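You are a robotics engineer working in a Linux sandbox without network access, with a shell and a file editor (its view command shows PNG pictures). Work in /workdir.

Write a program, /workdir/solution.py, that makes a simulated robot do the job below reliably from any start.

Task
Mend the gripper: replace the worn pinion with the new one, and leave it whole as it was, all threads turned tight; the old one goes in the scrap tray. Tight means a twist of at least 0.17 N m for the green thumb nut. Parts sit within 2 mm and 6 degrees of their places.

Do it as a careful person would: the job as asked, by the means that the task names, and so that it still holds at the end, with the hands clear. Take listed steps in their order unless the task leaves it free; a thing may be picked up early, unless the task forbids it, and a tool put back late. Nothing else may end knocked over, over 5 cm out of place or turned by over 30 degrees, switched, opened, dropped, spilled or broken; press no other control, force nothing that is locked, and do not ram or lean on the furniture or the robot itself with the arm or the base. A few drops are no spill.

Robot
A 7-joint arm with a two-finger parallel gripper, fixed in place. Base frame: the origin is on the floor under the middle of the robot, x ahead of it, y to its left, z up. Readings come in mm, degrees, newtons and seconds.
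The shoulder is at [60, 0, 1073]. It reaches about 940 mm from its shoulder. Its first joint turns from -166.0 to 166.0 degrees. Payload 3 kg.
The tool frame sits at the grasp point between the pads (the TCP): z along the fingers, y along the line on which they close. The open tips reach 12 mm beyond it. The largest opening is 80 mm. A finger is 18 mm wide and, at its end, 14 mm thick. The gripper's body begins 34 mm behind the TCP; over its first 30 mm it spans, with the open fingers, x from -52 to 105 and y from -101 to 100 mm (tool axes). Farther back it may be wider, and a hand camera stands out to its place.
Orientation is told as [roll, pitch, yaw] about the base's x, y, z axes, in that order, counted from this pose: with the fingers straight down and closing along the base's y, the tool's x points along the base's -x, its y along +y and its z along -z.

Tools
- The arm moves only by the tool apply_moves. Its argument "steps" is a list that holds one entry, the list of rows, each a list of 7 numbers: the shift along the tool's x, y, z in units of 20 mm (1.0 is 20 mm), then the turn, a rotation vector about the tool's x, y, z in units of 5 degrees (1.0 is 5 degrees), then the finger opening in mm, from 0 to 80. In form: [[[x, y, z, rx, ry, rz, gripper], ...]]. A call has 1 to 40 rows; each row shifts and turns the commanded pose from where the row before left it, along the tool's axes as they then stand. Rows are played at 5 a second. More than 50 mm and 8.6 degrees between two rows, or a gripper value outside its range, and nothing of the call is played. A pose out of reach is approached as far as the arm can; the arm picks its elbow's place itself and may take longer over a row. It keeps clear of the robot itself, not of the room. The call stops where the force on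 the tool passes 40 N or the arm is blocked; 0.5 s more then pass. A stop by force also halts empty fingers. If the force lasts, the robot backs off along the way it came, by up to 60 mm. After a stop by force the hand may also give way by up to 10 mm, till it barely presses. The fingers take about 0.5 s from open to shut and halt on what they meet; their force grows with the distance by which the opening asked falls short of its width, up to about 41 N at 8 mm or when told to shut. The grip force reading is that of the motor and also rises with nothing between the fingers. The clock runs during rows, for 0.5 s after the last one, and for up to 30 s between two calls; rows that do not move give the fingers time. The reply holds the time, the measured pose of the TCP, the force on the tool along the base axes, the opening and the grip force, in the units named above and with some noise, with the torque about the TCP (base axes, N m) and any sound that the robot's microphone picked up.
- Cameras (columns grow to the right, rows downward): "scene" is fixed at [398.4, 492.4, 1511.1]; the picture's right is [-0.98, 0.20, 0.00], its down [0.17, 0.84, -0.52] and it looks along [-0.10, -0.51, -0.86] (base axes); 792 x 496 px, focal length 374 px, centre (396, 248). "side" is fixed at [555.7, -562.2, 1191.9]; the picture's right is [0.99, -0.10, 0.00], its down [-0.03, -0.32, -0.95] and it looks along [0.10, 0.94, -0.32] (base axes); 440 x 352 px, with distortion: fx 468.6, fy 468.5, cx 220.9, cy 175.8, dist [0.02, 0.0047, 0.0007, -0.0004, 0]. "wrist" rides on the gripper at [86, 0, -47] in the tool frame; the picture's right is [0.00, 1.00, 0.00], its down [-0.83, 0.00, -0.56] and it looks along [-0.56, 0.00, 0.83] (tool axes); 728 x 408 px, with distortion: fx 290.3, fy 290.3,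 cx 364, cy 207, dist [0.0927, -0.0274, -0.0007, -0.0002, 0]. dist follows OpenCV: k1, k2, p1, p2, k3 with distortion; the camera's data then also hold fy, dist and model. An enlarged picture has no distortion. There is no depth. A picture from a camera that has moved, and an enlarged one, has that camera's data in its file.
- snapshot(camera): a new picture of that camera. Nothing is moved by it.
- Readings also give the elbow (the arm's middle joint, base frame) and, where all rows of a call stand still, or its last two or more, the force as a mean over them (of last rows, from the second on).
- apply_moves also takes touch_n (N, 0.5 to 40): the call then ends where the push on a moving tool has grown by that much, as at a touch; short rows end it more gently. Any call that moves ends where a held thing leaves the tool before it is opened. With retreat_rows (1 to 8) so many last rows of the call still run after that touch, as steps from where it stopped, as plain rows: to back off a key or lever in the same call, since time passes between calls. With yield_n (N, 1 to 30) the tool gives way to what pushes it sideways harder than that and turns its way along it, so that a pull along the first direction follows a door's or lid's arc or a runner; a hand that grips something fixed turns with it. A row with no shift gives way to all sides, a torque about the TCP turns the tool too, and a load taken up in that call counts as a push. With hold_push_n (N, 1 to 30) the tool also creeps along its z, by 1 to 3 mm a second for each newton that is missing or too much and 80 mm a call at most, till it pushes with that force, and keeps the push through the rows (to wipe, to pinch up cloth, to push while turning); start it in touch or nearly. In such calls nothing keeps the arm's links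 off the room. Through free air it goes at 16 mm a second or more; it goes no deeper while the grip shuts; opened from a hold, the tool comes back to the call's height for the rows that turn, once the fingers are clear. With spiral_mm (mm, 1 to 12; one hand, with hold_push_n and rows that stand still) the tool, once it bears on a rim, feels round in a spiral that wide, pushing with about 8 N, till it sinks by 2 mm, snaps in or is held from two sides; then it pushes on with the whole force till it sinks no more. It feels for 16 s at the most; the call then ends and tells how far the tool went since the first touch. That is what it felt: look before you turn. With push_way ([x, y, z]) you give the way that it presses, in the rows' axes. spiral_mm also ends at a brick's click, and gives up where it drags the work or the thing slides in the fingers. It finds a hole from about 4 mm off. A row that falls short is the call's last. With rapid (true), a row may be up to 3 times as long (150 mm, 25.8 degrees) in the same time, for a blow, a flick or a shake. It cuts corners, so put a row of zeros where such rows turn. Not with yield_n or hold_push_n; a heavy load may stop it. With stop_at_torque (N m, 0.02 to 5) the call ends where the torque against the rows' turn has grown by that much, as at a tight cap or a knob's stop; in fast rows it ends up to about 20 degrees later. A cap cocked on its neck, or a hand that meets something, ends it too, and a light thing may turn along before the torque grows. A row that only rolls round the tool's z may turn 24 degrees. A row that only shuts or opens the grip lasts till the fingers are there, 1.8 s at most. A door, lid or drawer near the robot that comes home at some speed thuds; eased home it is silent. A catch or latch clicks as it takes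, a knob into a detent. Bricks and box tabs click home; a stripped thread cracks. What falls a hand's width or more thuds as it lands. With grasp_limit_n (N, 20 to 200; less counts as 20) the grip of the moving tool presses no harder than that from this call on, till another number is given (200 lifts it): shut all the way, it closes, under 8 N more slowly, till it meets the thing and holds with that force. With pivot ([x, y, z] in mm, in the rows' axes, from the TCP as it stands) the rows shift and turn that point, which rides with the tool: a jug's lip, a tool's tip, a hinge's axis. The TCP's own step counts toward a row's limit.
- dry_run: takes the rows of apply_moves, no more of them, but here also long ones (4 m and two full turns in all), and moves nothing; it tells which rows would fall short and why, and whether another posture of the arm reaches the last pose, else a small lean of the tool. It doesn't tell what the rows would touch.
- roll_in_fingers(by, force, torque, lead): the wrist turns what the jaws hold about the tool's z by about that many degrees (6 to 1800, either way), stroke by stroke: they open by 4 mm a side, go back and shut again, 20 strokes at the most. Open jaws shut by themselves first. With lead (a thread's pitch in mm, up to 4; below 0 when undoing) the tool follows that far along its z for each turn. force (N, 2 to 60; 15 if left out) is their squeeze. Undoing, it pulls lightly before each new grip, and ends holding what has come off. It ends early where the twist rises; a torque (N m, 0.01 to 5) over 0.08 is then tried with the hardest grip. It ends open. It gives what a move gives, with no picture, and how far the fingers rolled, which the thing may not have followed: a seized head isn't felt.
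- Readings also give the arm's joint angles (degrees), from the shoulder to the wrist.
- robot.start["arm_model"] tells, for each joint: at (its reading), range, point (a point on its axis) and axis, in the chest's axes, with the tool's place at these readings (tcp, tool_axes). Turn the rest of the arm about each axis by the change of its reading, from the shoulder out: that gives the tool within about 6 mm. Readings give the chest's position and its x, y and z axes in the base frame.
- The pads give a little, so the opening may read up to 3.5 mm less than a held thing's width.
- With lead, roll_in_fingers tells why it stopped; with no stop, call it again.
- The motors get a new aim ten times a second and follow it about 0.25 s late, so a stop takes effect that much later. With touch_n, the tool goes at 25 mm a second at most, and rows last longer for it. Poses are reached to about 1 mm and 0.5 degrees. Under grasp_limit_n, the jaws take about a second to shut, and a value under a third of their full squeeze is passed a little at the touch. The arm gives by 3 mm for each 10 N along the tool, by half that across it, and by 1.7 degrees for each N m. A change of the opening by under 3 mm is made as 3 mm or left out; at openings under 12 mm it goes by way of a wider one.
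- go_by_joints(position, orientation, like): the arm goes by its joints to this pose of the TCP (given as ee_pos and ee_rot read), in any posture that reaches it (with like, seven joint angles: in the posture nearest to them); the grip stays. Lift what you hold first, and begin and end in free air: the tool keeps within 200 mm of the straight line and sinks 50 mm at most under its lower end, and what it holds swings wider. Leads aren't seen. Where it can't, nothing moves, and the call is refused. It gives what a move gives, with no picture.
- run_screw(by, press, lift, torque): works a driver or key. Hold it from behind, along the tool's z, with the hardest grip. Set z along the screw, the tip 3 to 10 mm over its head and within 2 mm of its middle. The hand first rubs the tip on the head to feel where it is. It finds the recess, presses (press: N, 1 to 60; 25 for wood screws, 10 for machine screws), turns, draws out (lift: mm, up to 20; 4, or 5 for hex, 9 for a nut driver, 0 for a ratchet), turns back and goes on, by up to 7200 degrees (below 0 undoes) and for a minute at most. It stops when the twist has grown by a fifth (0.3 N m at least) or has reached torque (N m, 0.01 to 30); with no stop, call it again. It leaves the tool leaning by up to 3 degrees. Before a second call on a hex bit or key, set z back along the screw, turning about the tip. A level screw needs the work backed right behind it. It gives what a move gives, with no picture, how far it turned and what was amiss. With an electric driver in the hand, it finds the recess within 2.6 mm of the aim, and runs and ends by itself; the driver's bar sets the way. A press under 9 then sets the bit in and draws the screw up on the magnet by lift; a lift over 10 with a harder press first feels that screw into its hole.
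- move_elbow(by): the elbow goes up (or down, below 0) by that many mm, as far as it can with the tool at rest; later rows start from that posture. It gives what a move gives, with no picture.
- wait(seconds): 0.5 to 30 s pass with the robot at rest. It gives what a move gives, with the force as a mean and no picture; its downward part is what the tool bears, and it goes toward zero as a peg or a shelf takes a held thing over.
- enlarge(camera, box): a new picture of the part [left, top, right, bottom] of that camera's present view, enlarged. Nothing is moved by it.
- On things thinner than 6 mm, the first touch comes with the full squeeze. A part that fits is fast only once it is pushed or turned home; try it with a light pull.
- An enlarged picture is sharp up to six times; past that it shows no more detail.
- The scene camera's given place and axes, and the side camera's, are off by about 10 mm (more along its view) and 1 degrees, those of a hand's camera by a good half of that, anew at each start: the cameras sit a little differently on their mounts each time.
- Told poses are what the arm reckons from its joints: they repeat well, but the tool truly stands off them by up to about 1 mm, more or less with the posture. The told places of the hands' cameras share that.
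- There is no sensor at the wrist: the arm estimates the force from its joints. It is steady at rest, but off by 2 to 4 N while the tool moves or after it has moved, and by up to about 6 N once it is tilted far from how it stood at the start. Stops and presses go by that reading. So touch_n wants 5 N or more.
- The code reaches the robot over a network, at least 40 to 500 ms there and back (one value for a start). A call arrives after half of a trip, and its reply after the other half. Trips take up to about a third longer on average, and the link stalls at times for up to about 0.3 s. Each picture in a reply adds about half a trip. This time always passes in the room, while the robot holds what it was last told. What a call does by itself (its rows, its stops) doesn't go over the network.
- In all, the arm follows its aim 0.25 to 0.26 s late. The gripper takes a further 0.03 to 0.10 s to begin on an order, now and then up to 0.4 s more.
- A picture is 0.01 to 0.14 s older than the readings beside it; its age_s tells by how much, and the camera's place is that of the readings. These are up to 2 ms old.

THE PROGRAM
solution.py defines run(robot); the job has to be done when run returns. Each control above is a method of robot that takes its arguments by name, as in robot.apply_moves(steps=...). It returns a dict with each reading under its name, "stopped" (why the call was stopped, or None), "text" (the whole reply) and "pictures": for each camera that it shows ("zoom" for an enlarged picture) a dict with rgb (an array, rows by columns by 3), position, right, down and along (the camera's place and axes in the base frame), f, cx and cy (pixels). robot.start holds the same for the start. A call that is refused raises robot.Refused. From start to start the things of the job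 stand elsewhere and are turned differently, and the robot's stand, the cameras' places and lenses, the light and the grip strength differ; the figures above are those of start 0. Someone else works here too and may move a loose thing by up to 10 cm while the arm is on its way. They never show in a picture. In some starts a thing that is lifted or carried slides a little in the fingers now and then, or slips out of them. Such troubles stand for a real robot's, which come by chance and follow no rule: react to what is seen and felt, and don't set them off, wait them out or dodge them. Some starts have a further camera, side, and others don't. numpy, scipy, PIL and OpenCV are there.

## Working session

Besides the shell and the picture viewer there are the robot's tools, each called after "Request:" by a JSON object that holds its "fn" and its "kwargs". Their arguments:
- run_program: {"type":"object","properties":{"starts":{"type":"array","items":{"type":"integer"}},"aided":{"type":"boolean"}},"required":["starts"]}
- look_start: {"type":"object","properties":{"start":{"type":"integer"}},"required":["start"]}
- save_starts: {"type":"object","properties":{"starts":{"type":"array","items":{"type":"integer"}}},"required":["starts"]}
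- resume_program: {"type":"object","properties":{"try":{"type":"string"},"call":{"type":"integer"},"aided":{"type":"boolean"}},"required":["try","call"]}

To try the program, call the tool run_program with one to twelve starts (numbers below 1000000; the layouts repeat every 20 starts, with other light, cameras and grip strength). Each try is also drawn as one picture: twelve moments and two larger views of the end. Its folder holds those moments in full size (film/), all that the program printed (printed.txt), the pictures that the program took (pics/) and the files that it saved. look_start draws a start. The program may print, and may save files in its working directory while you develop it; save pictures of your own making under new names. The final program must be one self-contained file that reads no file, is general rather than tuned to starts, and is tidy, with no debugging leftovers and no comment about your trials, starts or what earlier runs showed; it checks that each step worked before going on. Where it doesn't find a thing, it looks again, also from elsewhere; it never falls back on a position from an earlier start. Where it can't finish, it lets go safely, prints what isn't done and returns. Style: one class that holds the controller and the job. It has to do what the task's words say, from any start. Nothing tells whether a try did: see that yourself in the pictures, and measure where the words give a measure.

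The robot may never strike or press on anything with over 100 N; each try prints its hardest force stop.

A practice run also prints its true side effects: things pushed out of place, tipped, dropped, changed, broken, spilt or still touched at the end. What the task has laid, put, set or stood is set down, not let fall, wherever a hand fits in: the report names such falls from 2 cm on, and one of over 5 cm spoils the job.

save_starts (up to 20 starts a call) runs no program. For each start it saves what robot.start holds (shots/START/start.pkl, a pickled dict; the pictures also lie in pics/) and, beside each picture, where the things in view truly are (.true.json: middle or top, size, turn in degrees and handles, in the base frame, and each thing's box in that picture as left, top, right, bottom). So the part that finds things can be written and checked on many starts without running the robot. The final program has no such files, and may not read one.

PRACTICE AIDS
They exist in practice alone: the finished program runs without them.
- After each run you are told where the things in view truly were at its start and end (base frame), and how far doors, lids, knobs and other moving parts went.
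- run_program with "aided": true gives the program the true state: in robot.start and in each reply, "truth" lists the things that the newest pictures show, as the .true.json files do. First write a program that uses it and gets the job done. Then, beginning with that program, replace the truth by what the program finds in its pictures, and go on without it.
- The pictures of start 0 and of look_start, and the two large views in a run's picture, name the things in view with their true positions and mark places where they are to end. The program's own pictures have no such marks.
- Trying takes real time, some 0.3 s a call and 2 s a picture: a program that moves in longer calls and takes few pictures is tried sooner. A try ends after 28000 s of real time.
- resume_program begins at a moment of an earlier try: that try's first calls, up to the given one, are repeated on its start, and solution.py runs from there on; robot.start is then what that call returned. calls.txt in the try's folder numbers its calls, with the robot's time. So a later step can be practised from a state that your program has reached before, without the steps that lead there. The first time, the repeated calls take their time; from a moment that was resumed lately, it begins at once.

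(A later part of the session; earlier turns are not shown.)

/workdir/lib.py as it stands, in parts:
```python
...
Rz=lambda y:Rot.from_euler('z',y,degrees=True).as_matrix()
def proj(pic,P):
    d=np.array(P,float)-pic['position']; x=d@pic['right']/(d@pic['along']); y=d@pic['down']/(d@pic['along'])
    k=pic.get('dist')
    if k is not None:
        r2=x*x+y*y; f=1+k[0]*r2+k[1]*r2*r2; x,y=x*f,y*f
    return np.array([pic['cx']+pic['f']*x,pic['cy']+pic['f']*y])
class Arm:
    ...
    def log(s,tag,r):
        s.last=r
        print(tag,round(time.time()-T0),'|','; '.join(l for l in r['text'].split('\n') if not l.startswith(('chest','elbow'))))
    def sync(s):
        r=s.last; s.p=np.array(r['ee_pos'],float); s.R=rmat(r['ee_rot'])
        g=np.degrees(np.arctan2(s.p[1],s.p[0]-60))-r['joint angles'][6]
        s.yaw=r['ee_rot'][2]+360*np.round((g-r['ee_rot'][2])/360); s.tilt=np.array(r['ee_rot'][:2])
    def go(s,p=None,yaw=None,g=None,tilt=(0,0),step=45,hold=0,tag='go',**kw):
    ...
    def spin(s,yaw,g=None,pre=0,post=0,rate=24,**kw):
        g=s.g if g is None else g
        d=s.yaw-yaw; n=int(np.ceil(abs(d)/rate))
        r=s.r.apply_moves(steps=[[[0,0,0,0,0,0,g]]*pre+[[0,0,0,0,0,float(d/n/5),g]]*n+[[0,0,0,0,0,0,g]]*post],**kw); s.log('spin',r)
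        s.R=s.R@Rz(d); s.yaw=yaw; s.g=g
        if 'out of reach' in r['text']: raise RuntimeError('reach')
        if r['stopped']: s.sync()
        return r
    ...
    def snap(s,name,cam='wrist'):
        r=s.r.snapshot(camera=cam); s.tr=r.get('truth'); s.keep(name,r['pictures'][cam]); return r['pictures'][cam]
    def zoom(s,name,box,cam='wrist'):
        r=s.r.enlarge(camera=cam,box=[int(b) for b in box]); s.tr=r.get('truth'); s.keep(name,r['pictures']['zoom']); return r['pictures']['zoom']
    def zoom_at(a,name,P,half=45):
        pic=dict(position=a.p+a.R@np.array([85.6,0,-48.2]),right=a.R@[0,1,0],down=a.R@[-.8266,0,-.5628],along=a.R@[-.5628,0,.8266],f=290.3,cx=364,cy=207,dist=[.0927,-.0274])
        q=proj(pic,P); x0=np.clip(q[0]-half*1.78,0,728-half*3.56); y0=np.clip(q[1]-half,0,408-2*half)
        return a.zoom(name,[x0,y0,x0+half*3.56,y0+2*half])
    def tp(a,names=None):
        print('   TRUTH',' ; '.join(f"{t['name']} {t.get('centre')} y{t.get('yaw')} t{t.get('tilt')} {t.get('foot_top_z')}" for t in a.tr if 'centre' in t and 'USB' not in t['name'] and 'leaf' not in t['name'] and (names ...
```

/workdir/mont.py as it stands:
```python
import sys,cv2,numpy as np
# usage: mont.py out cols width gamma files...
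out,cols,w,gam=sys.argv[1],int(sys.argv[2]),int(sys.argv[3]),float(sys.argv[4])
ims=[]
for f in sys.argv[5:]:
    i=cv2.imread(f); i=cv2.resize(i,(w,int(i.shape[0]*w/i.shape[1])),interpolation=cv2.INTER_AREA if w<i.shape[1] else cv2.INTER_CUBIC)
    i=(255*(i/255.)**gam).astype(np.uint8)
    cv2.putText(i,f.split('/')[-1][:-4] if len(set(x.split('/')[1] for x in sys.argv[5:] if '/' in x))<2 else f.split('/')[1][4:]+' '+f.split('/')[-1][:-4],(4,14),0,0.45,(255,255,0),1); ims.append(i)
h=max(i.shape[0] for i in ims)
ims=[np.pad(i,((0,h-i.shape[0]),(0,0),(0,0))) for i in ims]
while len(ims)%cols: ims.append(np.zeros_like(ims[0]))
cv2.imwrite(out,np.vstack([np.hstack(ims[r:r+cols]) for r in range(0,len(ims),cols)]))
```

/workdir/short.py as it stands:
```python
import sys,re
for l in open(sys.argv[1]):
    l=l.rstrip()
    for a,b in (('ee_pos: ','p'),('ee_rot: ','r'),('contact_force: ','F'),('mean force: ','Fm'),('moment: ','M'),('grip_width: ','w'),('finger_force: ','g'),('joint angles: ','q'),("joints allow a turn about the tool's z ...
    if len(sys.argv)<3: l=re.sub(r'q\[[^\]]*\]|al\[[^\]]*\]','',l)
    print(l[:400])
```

```bash
cd /workdir; cat > e6.py <<'EOF'
def run(robot):
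    a=Arm(robot)
    T=robot.start['truth']
    get=lambda n:[t for t in T if t['name']==n][0]
    b=get('gripper bridge'); c=np.array(b['centre']); yaw=b['yaw']+90; u=Rz(yaw)@[1,0,0]; v=Rz(yaw)@[0,1,0]
    az=np.degrees(np.arctan2(c[1],c[0]-60))
    at=lambda p,z:np.r_[p[:2],z]
    a.go(at(c,1050),yaw); a.snap('top'); a.tp()
    for i,(dy,z,off) in enumerate([(0,900,20),(-90,890,10),(0,940,-30),(90,890,10),(180,900,20)]):
        a.go(at(c+Rz(yaw+dy)@[off,0,0],z),yaw+dy); a.zoom_at(f'cal{i}',at(c,825),115)
    lo,hi=az-95,az+185
    spots={'n0':c+v*150+u*20,'n1':c+v*150+u*65,'br':c+v*170-u*75,'co':c+v*150-u*20}
    def lay(name,z,yw=yaw+90):
        s=spots[name]
        a.go(at(a.p,890)); a.go(at(s,890),yw); a.go(at(s,z+8)); a.go(at(s,z-4),step=2,touch_n=5)
        spots[name]=a.p.copy(); a.go(g=38); a.zoom_at(name+'_laid',a.p-[0,0,5],60 if name!='br' else 100); a.tp(); a.go(at(s,890))
    def take(name,yw=yaw+90):
        s=spots[name]
        a.go(at(a.p,890)); a.go(at(s,890),yw,g=38); a.go(at(s,s[2]+45)); a.zoom_at(name+'_table',s-[0,0,5],45 if name!='br' else 110)
        a.go(s,step=15); a.go(g=0,grasp_limit_n=200); a.zoom_at(name+'_grip',a.p-[0,0,5],55 if name!='br' else 100); a.go(at(s,890))
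    for name,n in (('n0',c-u*48),('n1',c+u*48)):
        a.go(at(n,880),lo+10,g=34); a.go(at(n,830),lo,step=15)
        for k in range(8):
            a.spin(hi,g=0,pre=1,grasp_limit_n=200 if k==0 else 25)
            if k<7: a.spin(lo,g=33,pre=1); a.go(a.p+[0,0,.78])
        a.go(a.p+[0,0,3],hold=3)
        a.go(a.p+[0,0,12],step=3)
        a.go(at(n,870)); a.spin(yaw+90)
        a.zoom_at(name+'_hand',a.p-[0,0,5],55)
        lay(name,734)
    a.go(at(c,880),yaw,g=34); a.zoom_at('bridge',c,100)
    a.go(at(c,830),step=15); a.go(g=0,grasp_limit_n=200)
    a.go(a.p+[0,0,24],step=3)
    a.zoom_at('bridge_up',c+[0,0,20],120)
    a.go(at(c,890))
    side=robot.start['pictures']['side']; q=proj(side,at(c,850))
    a.zoom('bridge_side',[q[0]-60,q[1]-50,q[0]+60,q[1]+50],cam='side'); a.tp()
    lay('br',760)
    a.go(at(c,880),yaw,g=34); a.zoom_at('open0',at(c,800),90)
    q=proj(side,at(c,800)); a.zoom('open_side',[q[0]-45,q[1]-36,q[0]+45,q[1]+36],cam='side')
    a.go(at(c,860),yaw+90,g=32); a.zoom_at('open1',at(c,800),70)
    a.go(at(c,813),step=12); a.go(g=0); a.go(a.p+[0,0,20],step=3); a.zoom_at('co_hand',a.p-[0,0,15],70)
    lay('co',733)
    a.go(at(c+v*80,900),yaw+90,g=30); a.zoom_at('worn_top',at(c,790),60)
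    a.go(at(c,860)); a.zoom_at('worn',at(c,790),60)
    a.go(at(c,803.5),step=12); a.go(g=0); a.go(a.p+[0,0,40],step=3); a.zoom_at('worn_hand',a.p-[0,0,20],80); a.tp()
    a.go(at(c+v*80,900)); a.zoom_at('empty_top',at(c,790),80)
    tr=get('scrap'); s=np.array(tr['top'])
    yw=tr['yaw']+90; yw+=180*np.round((yaw-yw)/180)
    a.go(at(s,900),yaw+90); a.go(at(s,757)); a.go(at(s,745),step=2,touch_n=5); a.go(g=30); a.go(at(s,900))
    p=get('pinion'); s=np.array(p['centre']); P=360/14
    yw=p['yaw']; yw+=P*np.round((yaw+90-yw)/P)   # tool x along the pinion's x
    a.go(at(s+Rz(yw)@[50,0,0],880),yw,g=34); a.zoom_at('pin_top',s,35)
    a.go(at(s,800)); a.zoom_at('pin_table',s,45)
    a.go(at(s,745.5),step=15); a.go(g=0); a.zoom_at('pin_grip',s,60); a.go(at(s,890))
    a.go(at(c,890),yaw+90); a.go(at(c,845)); a.zoom_at('pin_over',at(c,825),90)
    a.go(at(c,803),step=2,touch_n=8); a.tp()
    if a.p[2]>805: a.go(hold=3,hold_push_n=10,spiral_mm=3)
    a.go(g=30); a.go(at(c,860)); a.zoom_at('pin_in',at(c,790),70); a.tp()
    take('co'); a.go(at(c,890)); a.go(at(c,835)); a.zoom_at('co_over',at(c,822),70); a.go(at(c,811),step=2,touch_n=8)
    if a.p[2]>815: a.go(hold=3,hold_push_n=10,spiral_mm=3)
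    a.go(g=32); a.go(at(c,860)); a.zoom_at('co_in',at(c,800),70); a.tp()
    take('br'); a.go(at(c,890),yaw); a.go(at(c,855)); a.zoom_at('br_over',at(c,830),130); a.go(at(c,828),step=2,touch_n=8)
    if a.p[2]>832: a.go(hold=3,hold_push_n=10,spiral_mm=3)
    a.go(g=34); a.go(at(c,880)); a.zoom_at('br_in',at(c,815),100); a.tp()
    for name,n in (('n0',c-u*48),('n1',c+u*48)):
        take(name); a.go(at(n,890)); a.spin(hi); a.go(at(n,846)); a.zoom_at(name+'_over',at(n,832),70); a.go(at(n,832),step=1.5,touch_n=6); a.tp(['nut'])
        for k in range(7):
            a.spin(lo,g=0,pre=1 if k else 0,grasp_limit_n=25); a.spin(hi,g=33,pre=1); a.go(a.p-[0,0,.78])
            if k in (0,1,6): a.snap(f'{name}_k{k}'); a.tp(['nut'])
        if name=='n0':
            a.go(g=0,grasp_limit_n=200)
            for k in range(16): a.spin(a.yaw-17,rate=6,post=2)
            a.go(g=34)
        else:
            a.spin(az+45)
            r=robot.roll_in_fingers(by=720,force=20,lead=1.0,torque=0.3); a.log('roll',r); a.sync(); a.g=36
        a.snap(f'{name}_end'); a.tp(['nut'])
        a.go(at(n,890))
EOF
cat lib.py e6.py > solution.py
```

```text
(no output)
```

Request:
{"fn": "run_program", "kwargs": {"starts": [1,4,11], "aided": true}}

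```text
start 1: the program crashed; ended at 224 s after 111 calls; force stops 1, the hardest at 40 N; side effects: gr collar is still touched; picture: runs/009_start1/film.png
truly, at the start (base frame, mm): gripper jaw middle [575.0, 221.0, 811.0], turned -45.0 degrees; gripper jaw middle [549.0, 225.0, 811.0], turned 135.0 degrees; pinion middle [436.0, 186.0, 731.0], turned 126.0 degrees; gripper bridge middle [562.0, 223.0, 810.0], turned -45.0 degrees; green thumb nut middle [528.0, 189.0, 822.0], turned -45.0 degrees; green thumb nut middle [596.0, 257.0, 822.0], turned -45.0 degrees; worn pinion middle [562.0, 223.0, 789.0], turned -45.0 degrees; scrap top [513.0, 98.0, 724.0], turned 95.0 degrees; scrap tray middle [513.0, 98.0, 734.0], turned 95.0 degrees; USB cable connector middle [629.0, -195.0, 723.0], turned -135.0 degrees
truly, at the end (base frame, mm): gripper jaw middle [574.0, 223.0, 811.0], turned -45.0 degrees; gripper jaw middle [553.0, 222.0, 811.0], turned 135.0 degrees; pinion middle [436.0, 186.0, 731.0], turned 126.0 degrees; brass collar middle [442.0, 316.0, 772.0], turned -25.0 degrees; gripper bridge middle [388.0, 291.0, 740.0], turned 45.0 degrees; green thumb nut middle [466.0, 340.0, 726.0], turned -38.0 degrees; green thumb nut middle [502.0, 374.0, 726.0], turned -90.0 degrees; worn pinion middle [562.0, 223.0, 789.0], turned -28.0 degrees; scrap top [513.0, 98.0, 724.0], turned 95.0 degrees; scrap tray middle [513.0, 98.0, 734.0], turned 95.0 degrees; gripper leaflet middle [873.0, 372.0, 853.0], turned -54.0 degrees
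3, -0.1, 135.1]; contact_force: [-1.0, -1.1, 0.9]; mean force: [-0.91, -0.98, 1.15]; moment: [0.16, 0.15, 0.25]; grip_width: 18.7; finger_force: 39.8; joint angles: [-16.6, 33.3, 38.6, 124.6, -37.5, 34.4, -85.5]; joints allow a turn about the tool's z of: [270.0, -140.0]
go 255 | t: 219.3; ee_pos: [561.5, 223.4, 833.2]; ee_rot: [0.3, -0.1, 135.0]; contact_force: [-0.1, -1.7, -1.0]; moment: [0.39, 0.08, -0.09]; grip_width: 18.7; finger_force: 40.3; joint angles: [-18.5, 30.8, 41.0, 125.3, -34.9, 36.0, -87.2]; joints allow a turn about the tool's z of: [270.0, -140.0]
go 258 | t: 220.7; ee_pos: [561.8, 223.2, 890.4]; ee_rot: [0.3, -0.1, 135.0]; contact_force: [0.1, -0.6, 0.2]; moment: [0.15, 0.15, 0.03]; grip_width: 18.7; finger_force: 39.4; joint angles: [-23.8, 23.6, 47.8, 126.1, -26.9, 41.1, -92.5]; joints allow a turn about the tool's z of: [230.0, -140.0]
go 261 | t: 222.2; ee_pos: [440.5, 315.2, 890.3]; ee_rot: [0.1, 0.2, 135.2]; contact_force: [-0.1, -2.3, 1.8]; moment: [0.14, 0.26, 0.38]; grip_width: 18.7; finger_force: 40.1; joint angles: [-17.2, 15.2, 55.3, 137.7, -22.0, 35.6, -79.8]; joints allow a turn about the tool's z of: [210.0, -150.0]
go 263 | t: 223.8; ee_pos: [441.8, 316.6, 780.1]; ee_rot: [0.0, 0.6, 135.3]; contact_force: [0.4, -0.8, 0.6]; moment: [0.02, 0.26, 0.22]; grip_width: 18.7; finger_force: 40.7; joint angles: [-1.0, 31.8, 35.3, 133.6, -45.0, 26.4, -63.5]; joints allow a turn about the tool's z of: [260.0, -160.0]; stops so far: 1, the hardest at 40 N; stopped in row 4: the force on the tool passed its limit at 40 N (the readings are from after the stop); the commanded pose is now the measured one
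Traceback (most recent call last):
  File "solution.py", line 102, in run
    lay('co',733)
    ~~~^^^^^^^^^^
  File "solution.py", line 74, in lay
    a.go(at(a.p,890)); a.go(at(s,890),yw); a.go(at(s,z+8)); a.go(at(s,z-4),step=2,touch_n=5)
                                           ~~~~^^^^^^^^^^^
  File "solution.py", line 35, in go
    if 'out of reach' in r['text'] or (r['stopped'] and not ('touch_n' in kw or 'stop_at_torque' in kw)): raise RuntimeError('stopped')
                                                                                                          ^^^^^^^^^^^^^^^^^^^^^^^^^^^^^
RuntimeError: stopped

start 4: the program crashed; ended at 208 s after 111 calls; force stops 1, the hardest at 40 N; side effects: gr jaw1 is still touched; gr collar is still touched; picture: runs/009_start4/film.png
truly, at the start (base frame, mm): gripper jaw middle [646.0, 220.0, 811.0], turned -45.0 degrees; gripper jaw middle [620.0, 225.0, 811.0], turned 135.0 degrees; pinion middle [746.0, 169.0, 731.0], turned 63.0 degrees; gripper bridge middle [633.0, 223.0, 810.0], turned -45.0 degrees; green thumb nut middle [599.0, 189.0, 822.0], turned -45.0 degrees; green thumb nut middle [667.0, 257.0, 822.0], turned -45.0 degrees; worn pinion middle [633.0, 223.0, 789.0], turned -45.0 degrees; scrap top [803.0, 81.0, 724.0], turned -45.0 degrees
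truly, at the end (base frame, mm): gripper jaw middle [643.0, 224.0, 811.0], turned -45.0 degrees; gripper jaw middle [623.0, 222.0, 811.0], turned 135.0 degrees; pinion middle [746.0, 169.0, 731.0], turned 63.0 degrees; brass collar middle [509.0, 322.0, 752.0], turned -25.0 degrees; gripper bridge middle [461.0, 289.0, 740.0], turned 45.0 degrees; green thumb nut middle [540.0, 343.0, 726.0], turned -39.0 degrees; green thumb nut middle [572.0, 375.0, 726.0], turned -59.0 degrees; worn pinion middle [633.0, 223.0, 789.0], turned -25.0 degrees; scrap top [803.0, 81.0, 724.0], turned -45.0 degrees; scrap tray middle [803.0, 81.0, 734.0], turned -45.0 degrees; gripper leaflet middle [923.0, 399.0, 853.0], turned -26.0 degrees
; contact_force: [-1.0, -0.6, -2.5]; mean force: [-1.12, -0.59, -2.52]; moment: [0.22, -0.2, -0.07]; grip_width: 18.6; finger_force: 43.8; joint angles: [-11.9, 40.1, 34.1, 110.5, -33.8, 40.0, -92.5]; joints allow a turn about the tool's z of: [270.0, -130.0]
go 246 | t: 203.5; ee_pos: [633.3, 222.9, 833.1]; ee_rot: [0.2, -0.3, 135.2]; contact_force: [-0.3, -0.3, -4.1]; moment: [0.03, -0.01, -0.18]; grip_width: 18.6; finger_force: 44.4; joint angles: [-13.0, 37.8, 35.6, 111.0, -32.1, 41.8, -93.5]; joints allow a turn about the tool's z of: [270.0, -130.0]
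go 249 | t: 204.8; ee_pos: [633.6, 222.7, 889.9]; ee_rot: [0.0, -0.1, 135.2]; contact_force: [-0.3, 1.8, -1.7]; moment: [-0.11, -0.02, -0.13]; grip_width: 18.6; finger_force: 43.9; joint angles: [-16.0, 31.7, 39.7, 111.6, -27.4, 46.4, -96.3]; joints allow a turn about the tool's z of: [270.0, -130.0]
go 252 | t: 206.2; ee_pos: [512.4, 314.3, 889.9]; ee_rot: [0.0, -0.1, 135.2]; contact_force: [-0.6, 0.5, -1.0]; moment: [0.02, -0.09, -0.15]; grip_width: 18.6; finger_force: 44.6; joint angles: [-10.3, 22.7, 45.0, 126.1, -24.9, 40.2, -83.3]; joints allow a turn about the tool's z of: [220.0, -150.0]
go 254 | t: 207.8; ee_pos: [509.2, 321.7, 760.2]; ee_rot: [-0.3, 1.1, 135.9]; contact_force: [-1.6, 3.2, -0.2]; moment: [-0.27, -0.09, -0.06]; grip_width: 18.6; finger_force: 44.3; joint angles: [3.2, 38.9, 29.2, 122.0, -42.1, 28.7, -71.1]; joints allow a turn about the tool's z of: [260.0, -150.0]; stops so far: 1, the hardest at 40 N; stopped in row 4: the force on the tool passed its limit at 40 N (the readings are from after the stop); the commanded pose is now the measured one
Traceback (most recent call last):
  File "solution.py", line 102, in run
    lay('co',733)
    ~~~^^^^^^^^^^
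  File "solution.py", line 74, in lay
    a.go(at(a.p,890)); a.go(at(s,890),yw); a.go(at(s,z+8)); a.go(at(s,z-4),step=2,touch_n=5)
                                           ~~~~^^^^^^^^^^^
  File "solution.py", line 35, in go
    if 'out of reach' in r['text'] or (r['stopped'] and not ('touch_n' in kw or 'stop_at_torque' in kw)): raise RuntimeError('stopped')
                                                                                                          ^^^^^^^^^^^^^^^^^^^^^^^^^^^^^
RuntimeError: stopped

start 11: the program crashed; ended at 223 s after 111 calls; force stops 1, the hardest at 40 N; side effects: gr jaw1 is still touched; gr collar is still touched; picture: runs/009_start11/film.png
truly, at the start (base frame, mm): gripper jaw middle [613.0, -251.0, 811.0], turned -90.0 degrees; gripper jaw middle [597.0, -229.0, 811.0], turned 90.0 degrees; pinion middle [592.0, -364.0, 731.0], turned -17.0 degrees; gripper bridge middle [605.0, -240.0, 810.0], turned -90.0 degrees; green thumb nut middle [557.0, -240.0, 822.0], turned -90.0 degrees; green thumb nut middle [653.0, -240.0, 822.0], turned -90.0 degrees; worn pinion middle [605.0, -240.0, 789.0], turned -90.0 degrees; scrap top [625.0, -460.0, 724.0], turned -90.0 degrees; USB cable connector middle [357.0, -582.0, 723.0], turned -180.0 degrees; USB cable connector middle [416.0, -630.0, 723.0], turned 0.0 degrees; USB cable middle [410.0, -640.0, 722.0]
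truly, at the end (base frame, mm): gripper jaw middle [613.0, -248.0, 811.0], turned -90.0 degrees; gripper jaw middle [597.0, -234.0, 811.0], turned 90.0 degrees; pinion middle [592.0, -364.0, 731.0], turned -17.0 degrees; brass collar middle [591.0, -86.0, 766.0], turned -74.0 degrees; gripper bridge middle [530.0, -71.0, 740.0], turned 0.0 degrees; green thumb nut middle [623.0, -91.0, 726.0], turned -69.0 degrees; green thumb nut middle [671.0, -92.0, 726.0], turned -87.0 degrees; worn pinion middle [605.0, -240.0, 789.0], turned -72.0 degrees; scrap top [625.0, -460.0, 724.0], turned -90.0 degrees; gripper leaflet middle [874.0, -164.0, 853.0], turned -89.0 degrees; scrap tray middle [625.0, -460.0, 734.0], turned -90.0 degrees
0, 90.2]; contact_force: [-3.8, 1.6, 0.9]; mean force: [-3.26, 1.53, 1.02]; moment: [-0.06, 0.11, -0.02]; grip_width: 18.6; finger_force: 43.8; joint angles: [-61.9, 39.4, 38.4, 114.7, -38.6, 39.2, -88.9]; joints allow a turn about the tool's z of: [270.0, -130.0]
go 251 | t: 218.7; ee_pos: [605.8, -239.9, 833.6]; ee_rot: [-0.2, 0.0, 90.2]; contact_force: [-0.6, 1.7, 0.1]; moment: [-0.08, 0.06, -0.13]; grip_width: 18.6; finger_force: 44.4; joint angles: [-63.2, 37.0, 40.2, 115.3, -36.5, 40.7, -90.2]; joints allow a turn about the tool's z of: [270.0, -130.0]
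go 254 | t: 220.1; ee_pos: [605.6, -239.5, 890.0]; ee_rot: [-0.1, 0.0, 90.2]; contact_force: [0.8, -0.3, -0.1]; moment: [0.06, 0.28, -0.05]; grip_width: 18.6; finger_force: 43.5; joint angles: [-66.9, 30.7, 45.1, 115.9, -30.4, 45.5, -93.9]; joints allow a turn about the tool's z of: [230.0, -130.0]
go 256 | t: 221.5; ee_pos: [584.5, -90.3, 890.7]; ee_rot: [-0.2, 0.1, 90.2]; contact_force: [-0.4, -0.3, -0.9]; moment: [0.22, 0.09, -0.21]; grip_width: 18.6; finger_force: 43.8; joint angles: [-62.6, 22.0, 52.2, 129.9, -27.9, 39.4, -80.5]; joints allow a turn about the tool's z of: [210.0, -150.0]
go 259 | t: 223.1; ee_pos: [589.5, -86.1, 773.5]; ee_rot: [-0.4, 1.1, 90.7]; contact_force: [-1.6, 3.8, 0.0]; moment: [-0.36, -0.09, -0.05]; grip_width: 18.6; finger_force: 44.1; joint angles: [-47.9, 37.3, 35.0, 125.4, -46.3, 30.1, -67.6]; joints allow a turn about the tool's z of: [260.0, -150.0]; stops so far: 1, the hardest at 40 N; stopped in row 4: the force on the tool passed its limit at 40 N (the readings are from after the stop); the commanded pose is now the measured one
Traceback (most recent call last):
  File "solution.py", line 102, in run
    lay('co',733)
    ~~~^^^^^^^^^^
  File "solution.py", line 74, in lay
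    a.go(at(a.p,890)); a.go(at(s,890),yw); a.go(at(s,z+8)); a.go(at(s,z-4),step=2,touch_n=5)
                                           ~~~~^^^^^^^^^^^
  File "solution.py", line 35, in go
    if 'out of reach' in r['text'] or (r['stopped'] and not ('touch_n' in kw or 'stop_at_torque' in kw)): raise RuntimeError('stopped')
                                                                                                          ^^^^^^^^^^^^^^^^^^^^^^^^^^^^^
RuntimeError: stopped
```

```bash
cd /workdir; ls runs; python3 short.py runs/009*1/printed.txt | grep -v '^spin' | cut -c1-260 | head -150
```

```text
002_start1
003_start1
004_start1
005_start1
006_start1
007_start1
008_start1
009_start1
009_start11
009_start4
go 3 | 3.2 p[561.8 222.8 1049.9] r[-0.1 0.0 45.1] F[-0.4 -0.4 0.1] M[-0.02 0.35 0.15] w79.9 g0.1 q[5.6 1.5 18.5 120.0 -0.6 58.5 -20.8] al[140.0 -180.0]
   TRUTH gripper jaw [575.0 221.0 811.0] y-45.0 t0 [778.0 844.0]  gripper jaw [549.0 225.0 811.0] y135.0 t0 [778.0 844.0]  pinion [436.0 186.0 731.0] y126.0 t0 [720.0 742.0]  gripper bridge [562.0 223.0 810.0] y-45.0 t0 [790.0 830.0]  green thumb nut [528.0 18
go 7 | 5.7 p[576.3 237.1 900.4] r[-0.1 0.0 45.1] F[-0.1 -1.5 0.6] M[0.23 0.13 0.06] w79.9 g0.0 q[7.8 17.9 17.0 123.2 -8.1 39.8 -14.8] al[140.0 -220.0]
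go 10 | 9.0 p[569.3 216.0 890.3] r[0.2 -0.2 -45.1] F[0.4 -0.4 0.6] M[0.12 0.17 0.17] w79.9 g0.0 q[19.5 16.2 3.5 126.8 -1.8 36.8 69.3] al[50.0 -310.0]
go 13 | 12.2 p[540.9 201.4 939.8] r[-0.3 -0.1 44.9] F[0.2 -0.5 0.3] M[0.12 0.31 0.01] w79.9 g0.0 q[9.5 6.3 13.3 132.2 -2.5 41.5 -20.4] al[140.0 -190.0]
go 17 | 15.4 p[555.8 230.3 890.0] r[0.2 -0.2 135.3] F[0.0 -2.4 1.9] M[0.15 0.28 0.07] w79.9 g0.0 q[2.6 16.7 22.1 127.7 -10.1 37.5 -103.4] al[230.0 -140.0]
go 20 | 18.6 p[548.4 209.0 899.5] r[0.1 -0.3 -134.8] F[0.1 -0.7 -0.3] M[0.09 0.13 -0.01] w79.9 g0.1 q[-13.2 15.1 36.0 130.6 -14.7 38.2 -191.6] al[320.0 -40.0]
go 25 | 26.6 p[528.4 189.2 879.4] r[0.1 -0.1 -61.2] F[0.9 -0.6 -0.4] M[0.11 0.15 0.04] w33.6 g0.1 q[21.6 11.2 0.4 136.6 -0.3 32.1 83.4] al[40.0 -330.0]
go 27 | 28.1 p[528.5 188.9 829.1] r[-0.2 -0.1 -71.2] F[0.7 -1.4 0.7] M[0.0 0.13 0.15] w33.6 g0.2 q[23.1 18.3 -1.1 136.1 0.7 25.8 92.7] al[70.0 -340.0]
go 36 | 36.1 p[528.5 189.0 829.9] r[0.2 0.2 -71.2] F[-0.5 -0.2 -0.7] M[-0.04 0.2 -0.04] w32.9 g0.1 q[24.0 18.2 -1.9 136.3 1.8 25.3 91.8] al[70.0 -340.0]
go 47 | 44.0 p[528.5 188.6 830.8] r[0.2 0.0 -71.1] F[-0.7 -0.6 0.6] M[0.03 0.13 0.32] w33.1 g0.0 q[24.7 18.0 -2.6 136.4 1.8 25.5 91.7] al[70.0 -340.0]
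go 61 | 52.4 p[528.5 188.7 831.6] r[-0.1 0.0 -70.9] F[-0.1 -0.4 0.7] M[-0.09 0.17 0.07] w32.6 g0.1 q[24.7 17.9 -2.6 136.2 1.9 26.0 91.5] al[70.0 -340.0]
go 72 | 60.5 p[528.4 189.0 832.3] r[-0.1 0.0 -71.1] F[0.6 -2.0 0.3] M[0.07 0.21 -0.11] w33.1 g0.2 q[25.0 17.8 -2.8 136.2 2.0 26.1 91.7] al[70.0 -340.0]
go 82 | 68.5 p[528.6 189.0 833.1] r[0.1 0.3 -71.0] F[1.4 -1.5 -0.3] M[-0.03 0.26 0.14] w33.1 g0.1 q[24.8 17.7 -2.7 136.3 2.5 25.9 91.0] al[70.0 -340.0]
go 93 | 76.5 p[528.8 188.7 833.9] r[0.2 0.1 -70.9] F[0.0 0.0 1.0] M[-0.01 0.11 0.12] w32.6 g0.0 q[25.2 17.5 -3.0 136.4 2.3 25.9 91.1] al[70.0 -340.0]
go 101 | 84.9 p[528.7 188.9 834.3] r[0.2 -0.1 -71.0] F[0.8 -0.8 0.5] M[0.01 0.29 0.22] w33.1 g0.0 q[25.3 17.5 -3.1 136.5 2.0 25.9 91.6] al[70.0 -340.0]
go 108 | 90.1 p[528.3 189.2 837.6] r[0.1 0.1 -151.2] F[0.8 -1.1 0.4] Fm[0.8 -1.15 0.42] M[-0.02 0.22 0.14] w23.0 g22.5 q[-28.0 25.8 46.6 134.4 -36.5 32.4 -161.2] al[350.0 -60.0]
go 110 | 91.5 p[528.4 188.7 849.8] r[0.2 0.1 -151.2] F[0.7 -0.1 -0.4] M[0.03 0.27 0.18] w23.0 g23.1 q[-29.8 24.1 48.8 134.8 -34.2 33.4 -162.8] al[310.0 -60.0]
go 111 | 92.4 p[528.3 188.8 868.7] r[0.1 0.1 -151.2] F[0.3 -1.2 0.5] M[0.19 0.29 0.2] w23.0 g22.9 q[-32.5 21.5 52.3 135.2 -30.4 35.1 -165.4] al[310.0 -60.0]
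go 116 | 95.1 p[528.7 188.5 889.3] r[0.1 0.2 135.1] F[-0.5 0.7 0.1] M[-0.15 0.15 0.07] w23.0 g22.4 q[-20.7 13.4 41.6 136.1 -16.0 34.9 -101.8] al[230.0 -130.0]
go 118 | 96.6 p[470.5 343.1 889.1] r[0.1 0.2 135.1] F[-0.4 -0.4 -0.1] M[0.03 0.1 0.16] w23.0 g22.7 q[-3.6 19.2 43.0 129.7 -21.7 38.1 -80.0] al[210.0 -150.0]
go 120 | 98.1 p[471.1 343.2 740.4] r[0.2 0.3 135.4] F[2.3 1.2 1.0] M[-0.08 0.24 0.36] w23.0 g22.7 q[10.0 39.4 25.6 124.2 -41.1 25.1 -66.8] al[250.0 -160.0]
go 123 | 99.6 p[471.0 343.8 739.1] r[0.0 0.6 135.3] F[0.2 -0.3 0.5] M[0.09 0.12 0.16] w23.0 g22.5 q[10.6 39.5 25.0 124.1 -41.6 24.8 -66.0] al[250.0 -160.0] stopped in row 4: the force on the tool changed by as much as was asked the commanded pose now lies on t
go 125 | 100.9 p[470.8 343.7 739.9] r[0.1 0.0 135.2] F[0.2 2.4 1.9] M[-0.22 0.11 0.29] w38.2 g0.1 q[9.9 39.5 25.7 124.2 -40.9 24.9 -66.8] al[260.0 -160.0]
   TRUTH gripper jaw [574.0 223.0 811.0] y-45.0 t0 [778.0 844.0]  gripper jaw [552.0 221.0 811.0] y135.0 t0 [778.0 844.0]  pinion [436.0 186.0 731.0] y126.0 t0 [720.0 742.0]  gripper bridge [562.0 223.0 810.0] y-45.0 t0 [790.0 830.0]  green thumb nut [471.0 34
go 129 | 102.7 p[470.5 340.8 889.4] r[0.0 -0.4 134.8] F[1.9 -1.0 0.5] M[0.14 0.57 -0.02] w38.2 g0.0 q[-5.0 19.2 44.0 130.0 -21.1 37.9 -80.4] al[210.0 -150.0]
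go 132 | 108.2 p[596.3 254.2 878.7] r[-0.1 0.8 -61.4] F[-0.8 -0.1 0.0] M[-0.01 -0.11 0.2] w34.1 g0.1 q[20.0 23.1 5.3 117.8 -2.1 39.3 87.9] al[70.0 -330.0]
go 134 | 109.7 p[596.3 254.1 828.4] r[-0.1 0.3 -71.2] F[-0.2 -0.4 2.0] M[-0.1 0.15 0.03] w34.1 g0.0 q[22.6 28.9 2.7 117.6 -1.8 33.6 97.6] al[60.0 -340.0]
go 145 | 118.5 p[595.9 254.7 829.4] r[-0.4 0.3 -71.3] F[0.5 -1.4 -0.8] M[0.13 0.17 0.0] w32.9 g0.1 q[22.5 28.8 2.9 117.4 -1.9 34.1 97.9] al[60.0 -340.0]
go 153 | 127.0 p[595.3 254.9 830.0] r[-0.5 0.7 -71.2] F[0.3 -0.1 0.5] M[0.01 0.11 -0.02] w32.9 g0.0 q[22.1 28.7 3.2 117.5 -1.5 34.3 97.3] al[60.0 -340.0]
go 162 | 135.7 p[595.4 254.3 831.2] r[-0.5 0.5 -71.2] F[0.6 -0.3 0.2] M[0.09 0.38 0.14] w32.9 g0.0 q[22.6 28.6 2.7 117.5 -1.3 34.4 97.3] al[60.0 -340.0]
go 170 | 144.1 p[595.5 254.5 831.4] r[-0.2 0.6 -71.2] F[0.6 -1.3 0.9] M[-0.06 0.32 0.09] w32.9 g0.0 q[23.0 28.5 2.3 117.7 -0.8 34.0 96.9] al[60.0 -340.0]
go 177 | 152.6 p[595.8 254.8 833.0] r[0.0 0.4 -71.3] F[0.4 0.0 0.4] M[0.0 0.19 0.11] w32.9 g0.0 q[23.9 28.2 1.5 117.8 -0.6 33.9 97.0] al[60.0 -340.0]
go 184 | 161.2 p[596.0 254.4 832.7] r[-0.3 0.5 -71.5] F[0.1 -0.9 0.7] M[0.11 0.12 -0.05] w32.9 g0.0 q[24.0 28.4 1.3 117.6 -0.1 34.3 96.7] al[60.0 -340.0]
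go 192 | 170.1 p[595.8 254.7 834.4] r[-0.3 0.5 -71.3] F[0.1 -0.2 0.4] M[0.11 0.2 0.12] w32.9 g0.1 q[23.7 28.1 1.7 117.6 -0.5 34.5 96.8] al[60.0 -340.0]
go 198 | 175.7 p[596.0 256.0 837.3] r[-0.6 0.0 -151.3] F[3.3 4.3 0.3] Fm[3.35 4.36 0.19] M[0.14 0.14 0.09] w22.8 g24.1 q[-24.3 43.2 51.7 114.5 -47.1 46.2 -153.6] al[340.0 -60.0]
go 200 | 177.2 p[595.9 253.8 849.0] r[-0.5 -0.2 -151.4] F[0.3 -0.1 0.5] M[0.01 0.1 0.02] w22.8 g24.1 q[-25.2 41.9 52.9 114.8 -45.8 47.3 -154.3] al[340.0 -60.0]
go 201 | 178.1 p[595.6 254.2 868.0] r[-0.5 -0.2 -151.3] F[-0.5 -0.3 -0.5] M[0.14 0.17 0.27] w22.8 g23.8 q[-26.6 40.1 54.9 115.1 -43.8 48.7 -155.3] al[340.0 -60.0]
go 207 | 181.0 p[595.8 253.6 888.4] r[-0.1 -0.6 134.9] F[0.2 -0.8 -0.4] M[0.12 0.28 0.03] w22.8 g23.5 q[-17.3 30.1 44.3 116.6 -29.0 44.8 -90.6] al[230.0 -130.0]
go 209 | 182.4 p[502.2 371.9 890.5] r[-0.1 -0.5 134.8] F[1.4 -0.2 0.6] M[-0.03 0.15 0.16] w22.8 g23.3 q[-6.5 28.8 47.7 120.0 -30.1 43.9 -74.7] al[210.0 -150.0]
go 211 | 183.9 p[501.4 374.6 742.4] r[-0.2 -0.6 134.9] F[0.0 -0.4 1.2] M[0.04 0.12 -0.02] w22.8 g24.2 q[5.8 45.9 32.1 115.0 -44.8 31.9 -65.5] al[250.0 -150.0]
go 214 | 185.9 p[502.2 373.7 733.4] r[-0.1 -0.6 134.9] F[-0.7 -0.9 2.1] M[0.11 0.09 0.13] w22.8 g24.3 q[6.4 47.0 31.2 114.3 -45.3 31.4 -65.2] al[250.0 -150.0] stopped in row 6: the force on the tool changed by as much as was asked the commanded pose now lies o
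go 215 | 186.8 p[502.0 373.9 733.3] r[-0.1 -0.1 134.8] F[-0.4 -0.2 0.7] M[0.09 0.11 0.01] w37.7 g0.1 q[6.8 46.9 30.9 114.3 -45.7 31.4 -64.6] al[250.0 -150.0]
   TRUTH gripper jaw [574.0 223.0 811.0] y-45.0 t0 [778.0 844.0]  gripper jaw [552.0 222.0 811.0] y135.0 t0 [778.0 844.0]  pinion [436.0 186.0 731.0] y126.0 t0 [720.0 742.0]  gripper bridge [562.0 223.0 810.0] y-45.0 t0 [790.0 830.0]  green thumb nut [466.0 34
go 219 | 188.6 p[500.6 375.5 890.2] r[-0.2 0.0 134.9] F[-0.2 -0.6 1.2] M[0.06 0.14 -0.04] w37.7 g0.3 q[-4.8 28.2 46.3 119.9 -29.7 43.6 -74.6] al[210.0 -150.0]
go 220 | 191.5 p[560.7 223.2 880.7] r[-0.2 0.3 44.6] F[0.8 -0.6 0.9] M[-0.05 0.33 -0.05] w33.6 g0.0 q[-4.4 19.0 28.1 127.2 -15.3 37.0 -9.8] al[140.0 -230.0]
go 224 | 193.3 p[560.7 223.7 830.8] r[-0.2 0.3 44.9] F[-0.3 -0.9 1.7] M[0.03 0.06 0.02] w33.6 g0.0 q[-1.5 25.6 24.4 126.6 -20.5 31.7 -6.4] al[180.0 -230.0]
go 225 | 194.4 p[561.2 223.1 831.0] r[-0.3 0.3 44.8] F[0.9 -2.3 1.9] Fm[0.46 -1.95 1.84] M[0.03 0.1 0.1] w20.6 g40.2 q[-1.5 25.6 24.3 126.6 -20.6 31.7 -6.4] al[180.0 -230.0]
go 227 | 196.6 p[560.5 223.3 854.5] r[-0.3 0.3 44.9] F[0.3 -0.8 0.2] M[0.04 0.29 0.12] w20.6 g40.1 q[-2.8 22.4 26.1 127.1 -18.0 34.2 -8.2] al[180.0 -230.0]
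go 230 | 197.9 p[560.1 223.2 890.6] r[0.2 0.1 44.8] F[-1.3 -0.9 1.1] M[0.07 0.18 0.17] w20.6 g40.0 q[-4.8 17.7 28.6 127.3 -13.5 38.0 -11.4] al[140.0 -230.0]
   TRUTH gripper jaw [574.0 223.0 811.0] y-45.0 t0 [778.0 844.0]  gripper jaw [552.0 222.0 811.0] y135.0 t0 [778.0 844.0]  pinion [436.0 186.0 731.0] y126.0 t0 [720.0 742.0]  brass collar [562.0 223.0 804.0] y-25.0 t0 [800.0 809.0]  gripper bridge [561.0 224.0
go 232 | 199.0 p[560.3 223.4 890.5] r[0.2 0.1 44.8] F[-1.3 -0.6 1.1] Fm[-1.31 -0.54 1.16] M[-0.02 0.14 0.2] w20.6 g40.3 q[-4.8 17.8 28.6 127.3 -13.5 37.9 -11.4] al[140.0 -230.0]
go 235 | 201.9 p[388.1 291.1 890.1] r[0.3 0.0 134.5] F[0.4 -0.5 0.7] M[0.23 0.18 0.29] w20.6 g39.9 q[-8.3 1.3 49.7 148.9 -2.0 30.6 -91.5] al[210.0 -160.0]
go 237 | 203.2 p[388.0 290.5 768.2] r[-0.1 0.1 134.5] F[0.9 -1.7 1.6] M[0.18 0.5 0.03] w20.6 g40.0 q[5.9 26.1 27.6 143.9 -44.0 17.1 -60.8] al[260.0 -160.0]
go 238 | 205.1 p[388.4 291.0 760.5] r[0.0 0.0 134.5] F[0.2 -0.9 2.5] M[-0.03 0.2 0.05] w20.6 g39.7 q[7.2 27.5 26.0 143.2 -45.5 16.5 -59.6] al[260.0 -160.0] stopped in row 6: the force on the tool changed by as much as was asked the commanded pose now lies on t
go 239 | 206.2 p[388.4 291.0 760.5] r[0.0 0.0 134.5] F[0.5 -0.9 2.1] Fm[0.41 -0.91 2.09] M[-0.01 0.2 0.05] w37.7 g0.1 q[7.2 27.5 26.0 143.2 -45.5 16.5 -59.6] al[260.0 -160.0]
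   TRUTH gripper jaw [574.0 223.0 811.0] y-45.0 t0 [778.0 844.0]  gripper jaw [552.0 222.0 811.0] y135.0 t0 [778.0 844.0]  pinion [436.0 186.0 731.0] y126.0 t0 [720.0 742.0]  gripper bridge [388.0 291.0 740.0] y45.0 t0 [720.0 759.0]  green thumb nut [466.0 340
go 242 | 207.9 p[388.4 290.0 889.5] r[-0.1 0.0 134.5] F[1.3 -1.2 0.6] M[0.14 0.36 0.1] w37.7 g0.2 q[-16.9 1.4 58.0 149.3 -2.4 30.0 -91.3] al[210.0 -160.0]
go 244 | 210.8 p[562.0 224.1 880.7] r[-0.1 0.3 45.2] F[-0.3 -0.1 1.5] M[0.04 0.11 0.32] w33.6 g0.1 q[-6.8 19.8 30.5 126.8 -16.7 37.4 -9.5] al[140.0 -230.0]
go 248 | 214.3 p[561.6 224.2 860.1] r[0.3 -0.1 135.3] F[-0.3 -0.8 0.9] M[0.03 0.34 0.17] w33.6 g0.1 q[-21.2 27.5 44.6 125.8 -31.5 38.5 -89.6] al[230.0 -140.0]
go 251 | 216.2 p[562.0 224.0 813.2] r[0.3 -0.1 135.1] F[-0.1 -0.2 1.2] M[0.09 0.22 0.16] w33.6 g0.0 q[-16.6 33.3 38.6 124.6 -37.5 34.4 -85.5] al[270.0 -140.0]
go 252 | 217.2 p[561.7 223.9 813.3] r[0.3 -0.1 135.1] F[-1.0 -1.1 0.9] Fm[-0.91 -0.98 1.15] M[0.16 0.15 0.25] w18.7 g39.8 q[-16.6 33.3 38.6 124.6 -37.5 34.4 -85.5] al[270.0 -140.0]
go 255 | 219.3 p[561.5 223.4 833.2] r[0.3 -0.1 135.0] F[-0.1 -1.7 -1.0] M[0.39 0.08 -0.09] w18.7 g40.3 q[-18.5 30.8 41.0 125.3 -34.9 36.0 -87.2] al[270.0 -140.0]
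go 258 | 220.7 p[561.8 223.2 890.4] r[0.3 -0.1 135.0] F[0.1 -0.6 0.2] M[0.15 0.15 0.03] w18.7 g39.4 q[-23.8 23.6 47.8 126.1 -26.9 41.1 -92.5] al[230.0 -140.0]
go 261 | 222.2 p[440.5 315.2 890.3] r[0.1 0.2 135.2] F[-0.1 -2.3 1.8] M[0.14 0.26 0.38] w18.7 g40.1 q[-17.2 15.2 55.3 137.7 -22.0 35.6 -79.8] al[210.0 -150.0]
go 263 | 223.8 p[441.8 316.6 780.1] r[0.0 0.6 135.3] F[0.4 -0.8 0.6] M[0.02 0.26 0.22] w18.7 g40.7 q[-1.0 31.8 35.3 133.6 -45.0 26.4 -63.5] al[260.0 -160.0] stops so far: 1 the hardest at 40 N stopped in row 4: the force on the tool passed its limit at 40 N (t
Traceback (most recent call last):
  File "solution.py" line 102 in run
    lay('co',733)
    ~~~^^^^^^^^^^
  File "solution.py" line 74 in lay
    a.go(at(a.p,890)) a.go(at(s,890),yw) a.go(at(s,z+8)) a.go(at(s,z-4),step=2,touch_n=5)
                                           ~~~~^^^^^^^^^^^
  File "solution.py" line 35 in go
    if 'out of reach' in r['text'] or (r['stopped'] and not ('touch_n' in kw or 'stop_at_torque' in kw)): raise RuntimeError('stopped')
                                                                                                          ^^^^^^^^^^^^^^^^^^^^^^^^^^^^^
RuntimeError: stopped
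```

```bash
cd /workdir; ls runs/009_start1 | tr '\n' ' '; python3 mont.py v/a.png 3 640 0.7 runs/009_start1/{cal0,cal1,cal2,n0_hand,n1_laid,bridge,bridge_up,bridge_side,br_laid,open0,open_side,open1}.png;  python3 mont.py v/b.png 2 728 0.7 runs/009_start1/{co_hand,top}.png runs/009_start4/{open1,n0_hand}.png
```

```text
br_laid.pkl br_laid.png bridge.pkl bridge.png bridge_side.pkl bridge_side.png bridge_up.pkl bridge_up.png cal0.pkl cal0.png cal1.pkl cal1.png cal2.pkl cal2.png cal3.pkl cal3.png cal4.pkl cal4.png calls.txt co_hand.pkl co_hand.png film film.png n0_hand.pkl n0_hand.png n0_laid.pkl n0_laid.png n1_hand.pkl n1_hand.png n1_laid.pkl n1_laid.png open0.pkl open0.png open1.pkl open1.png open_side.pkl open_side.png pics printed.txt solution.py top.pkl top.png 
```

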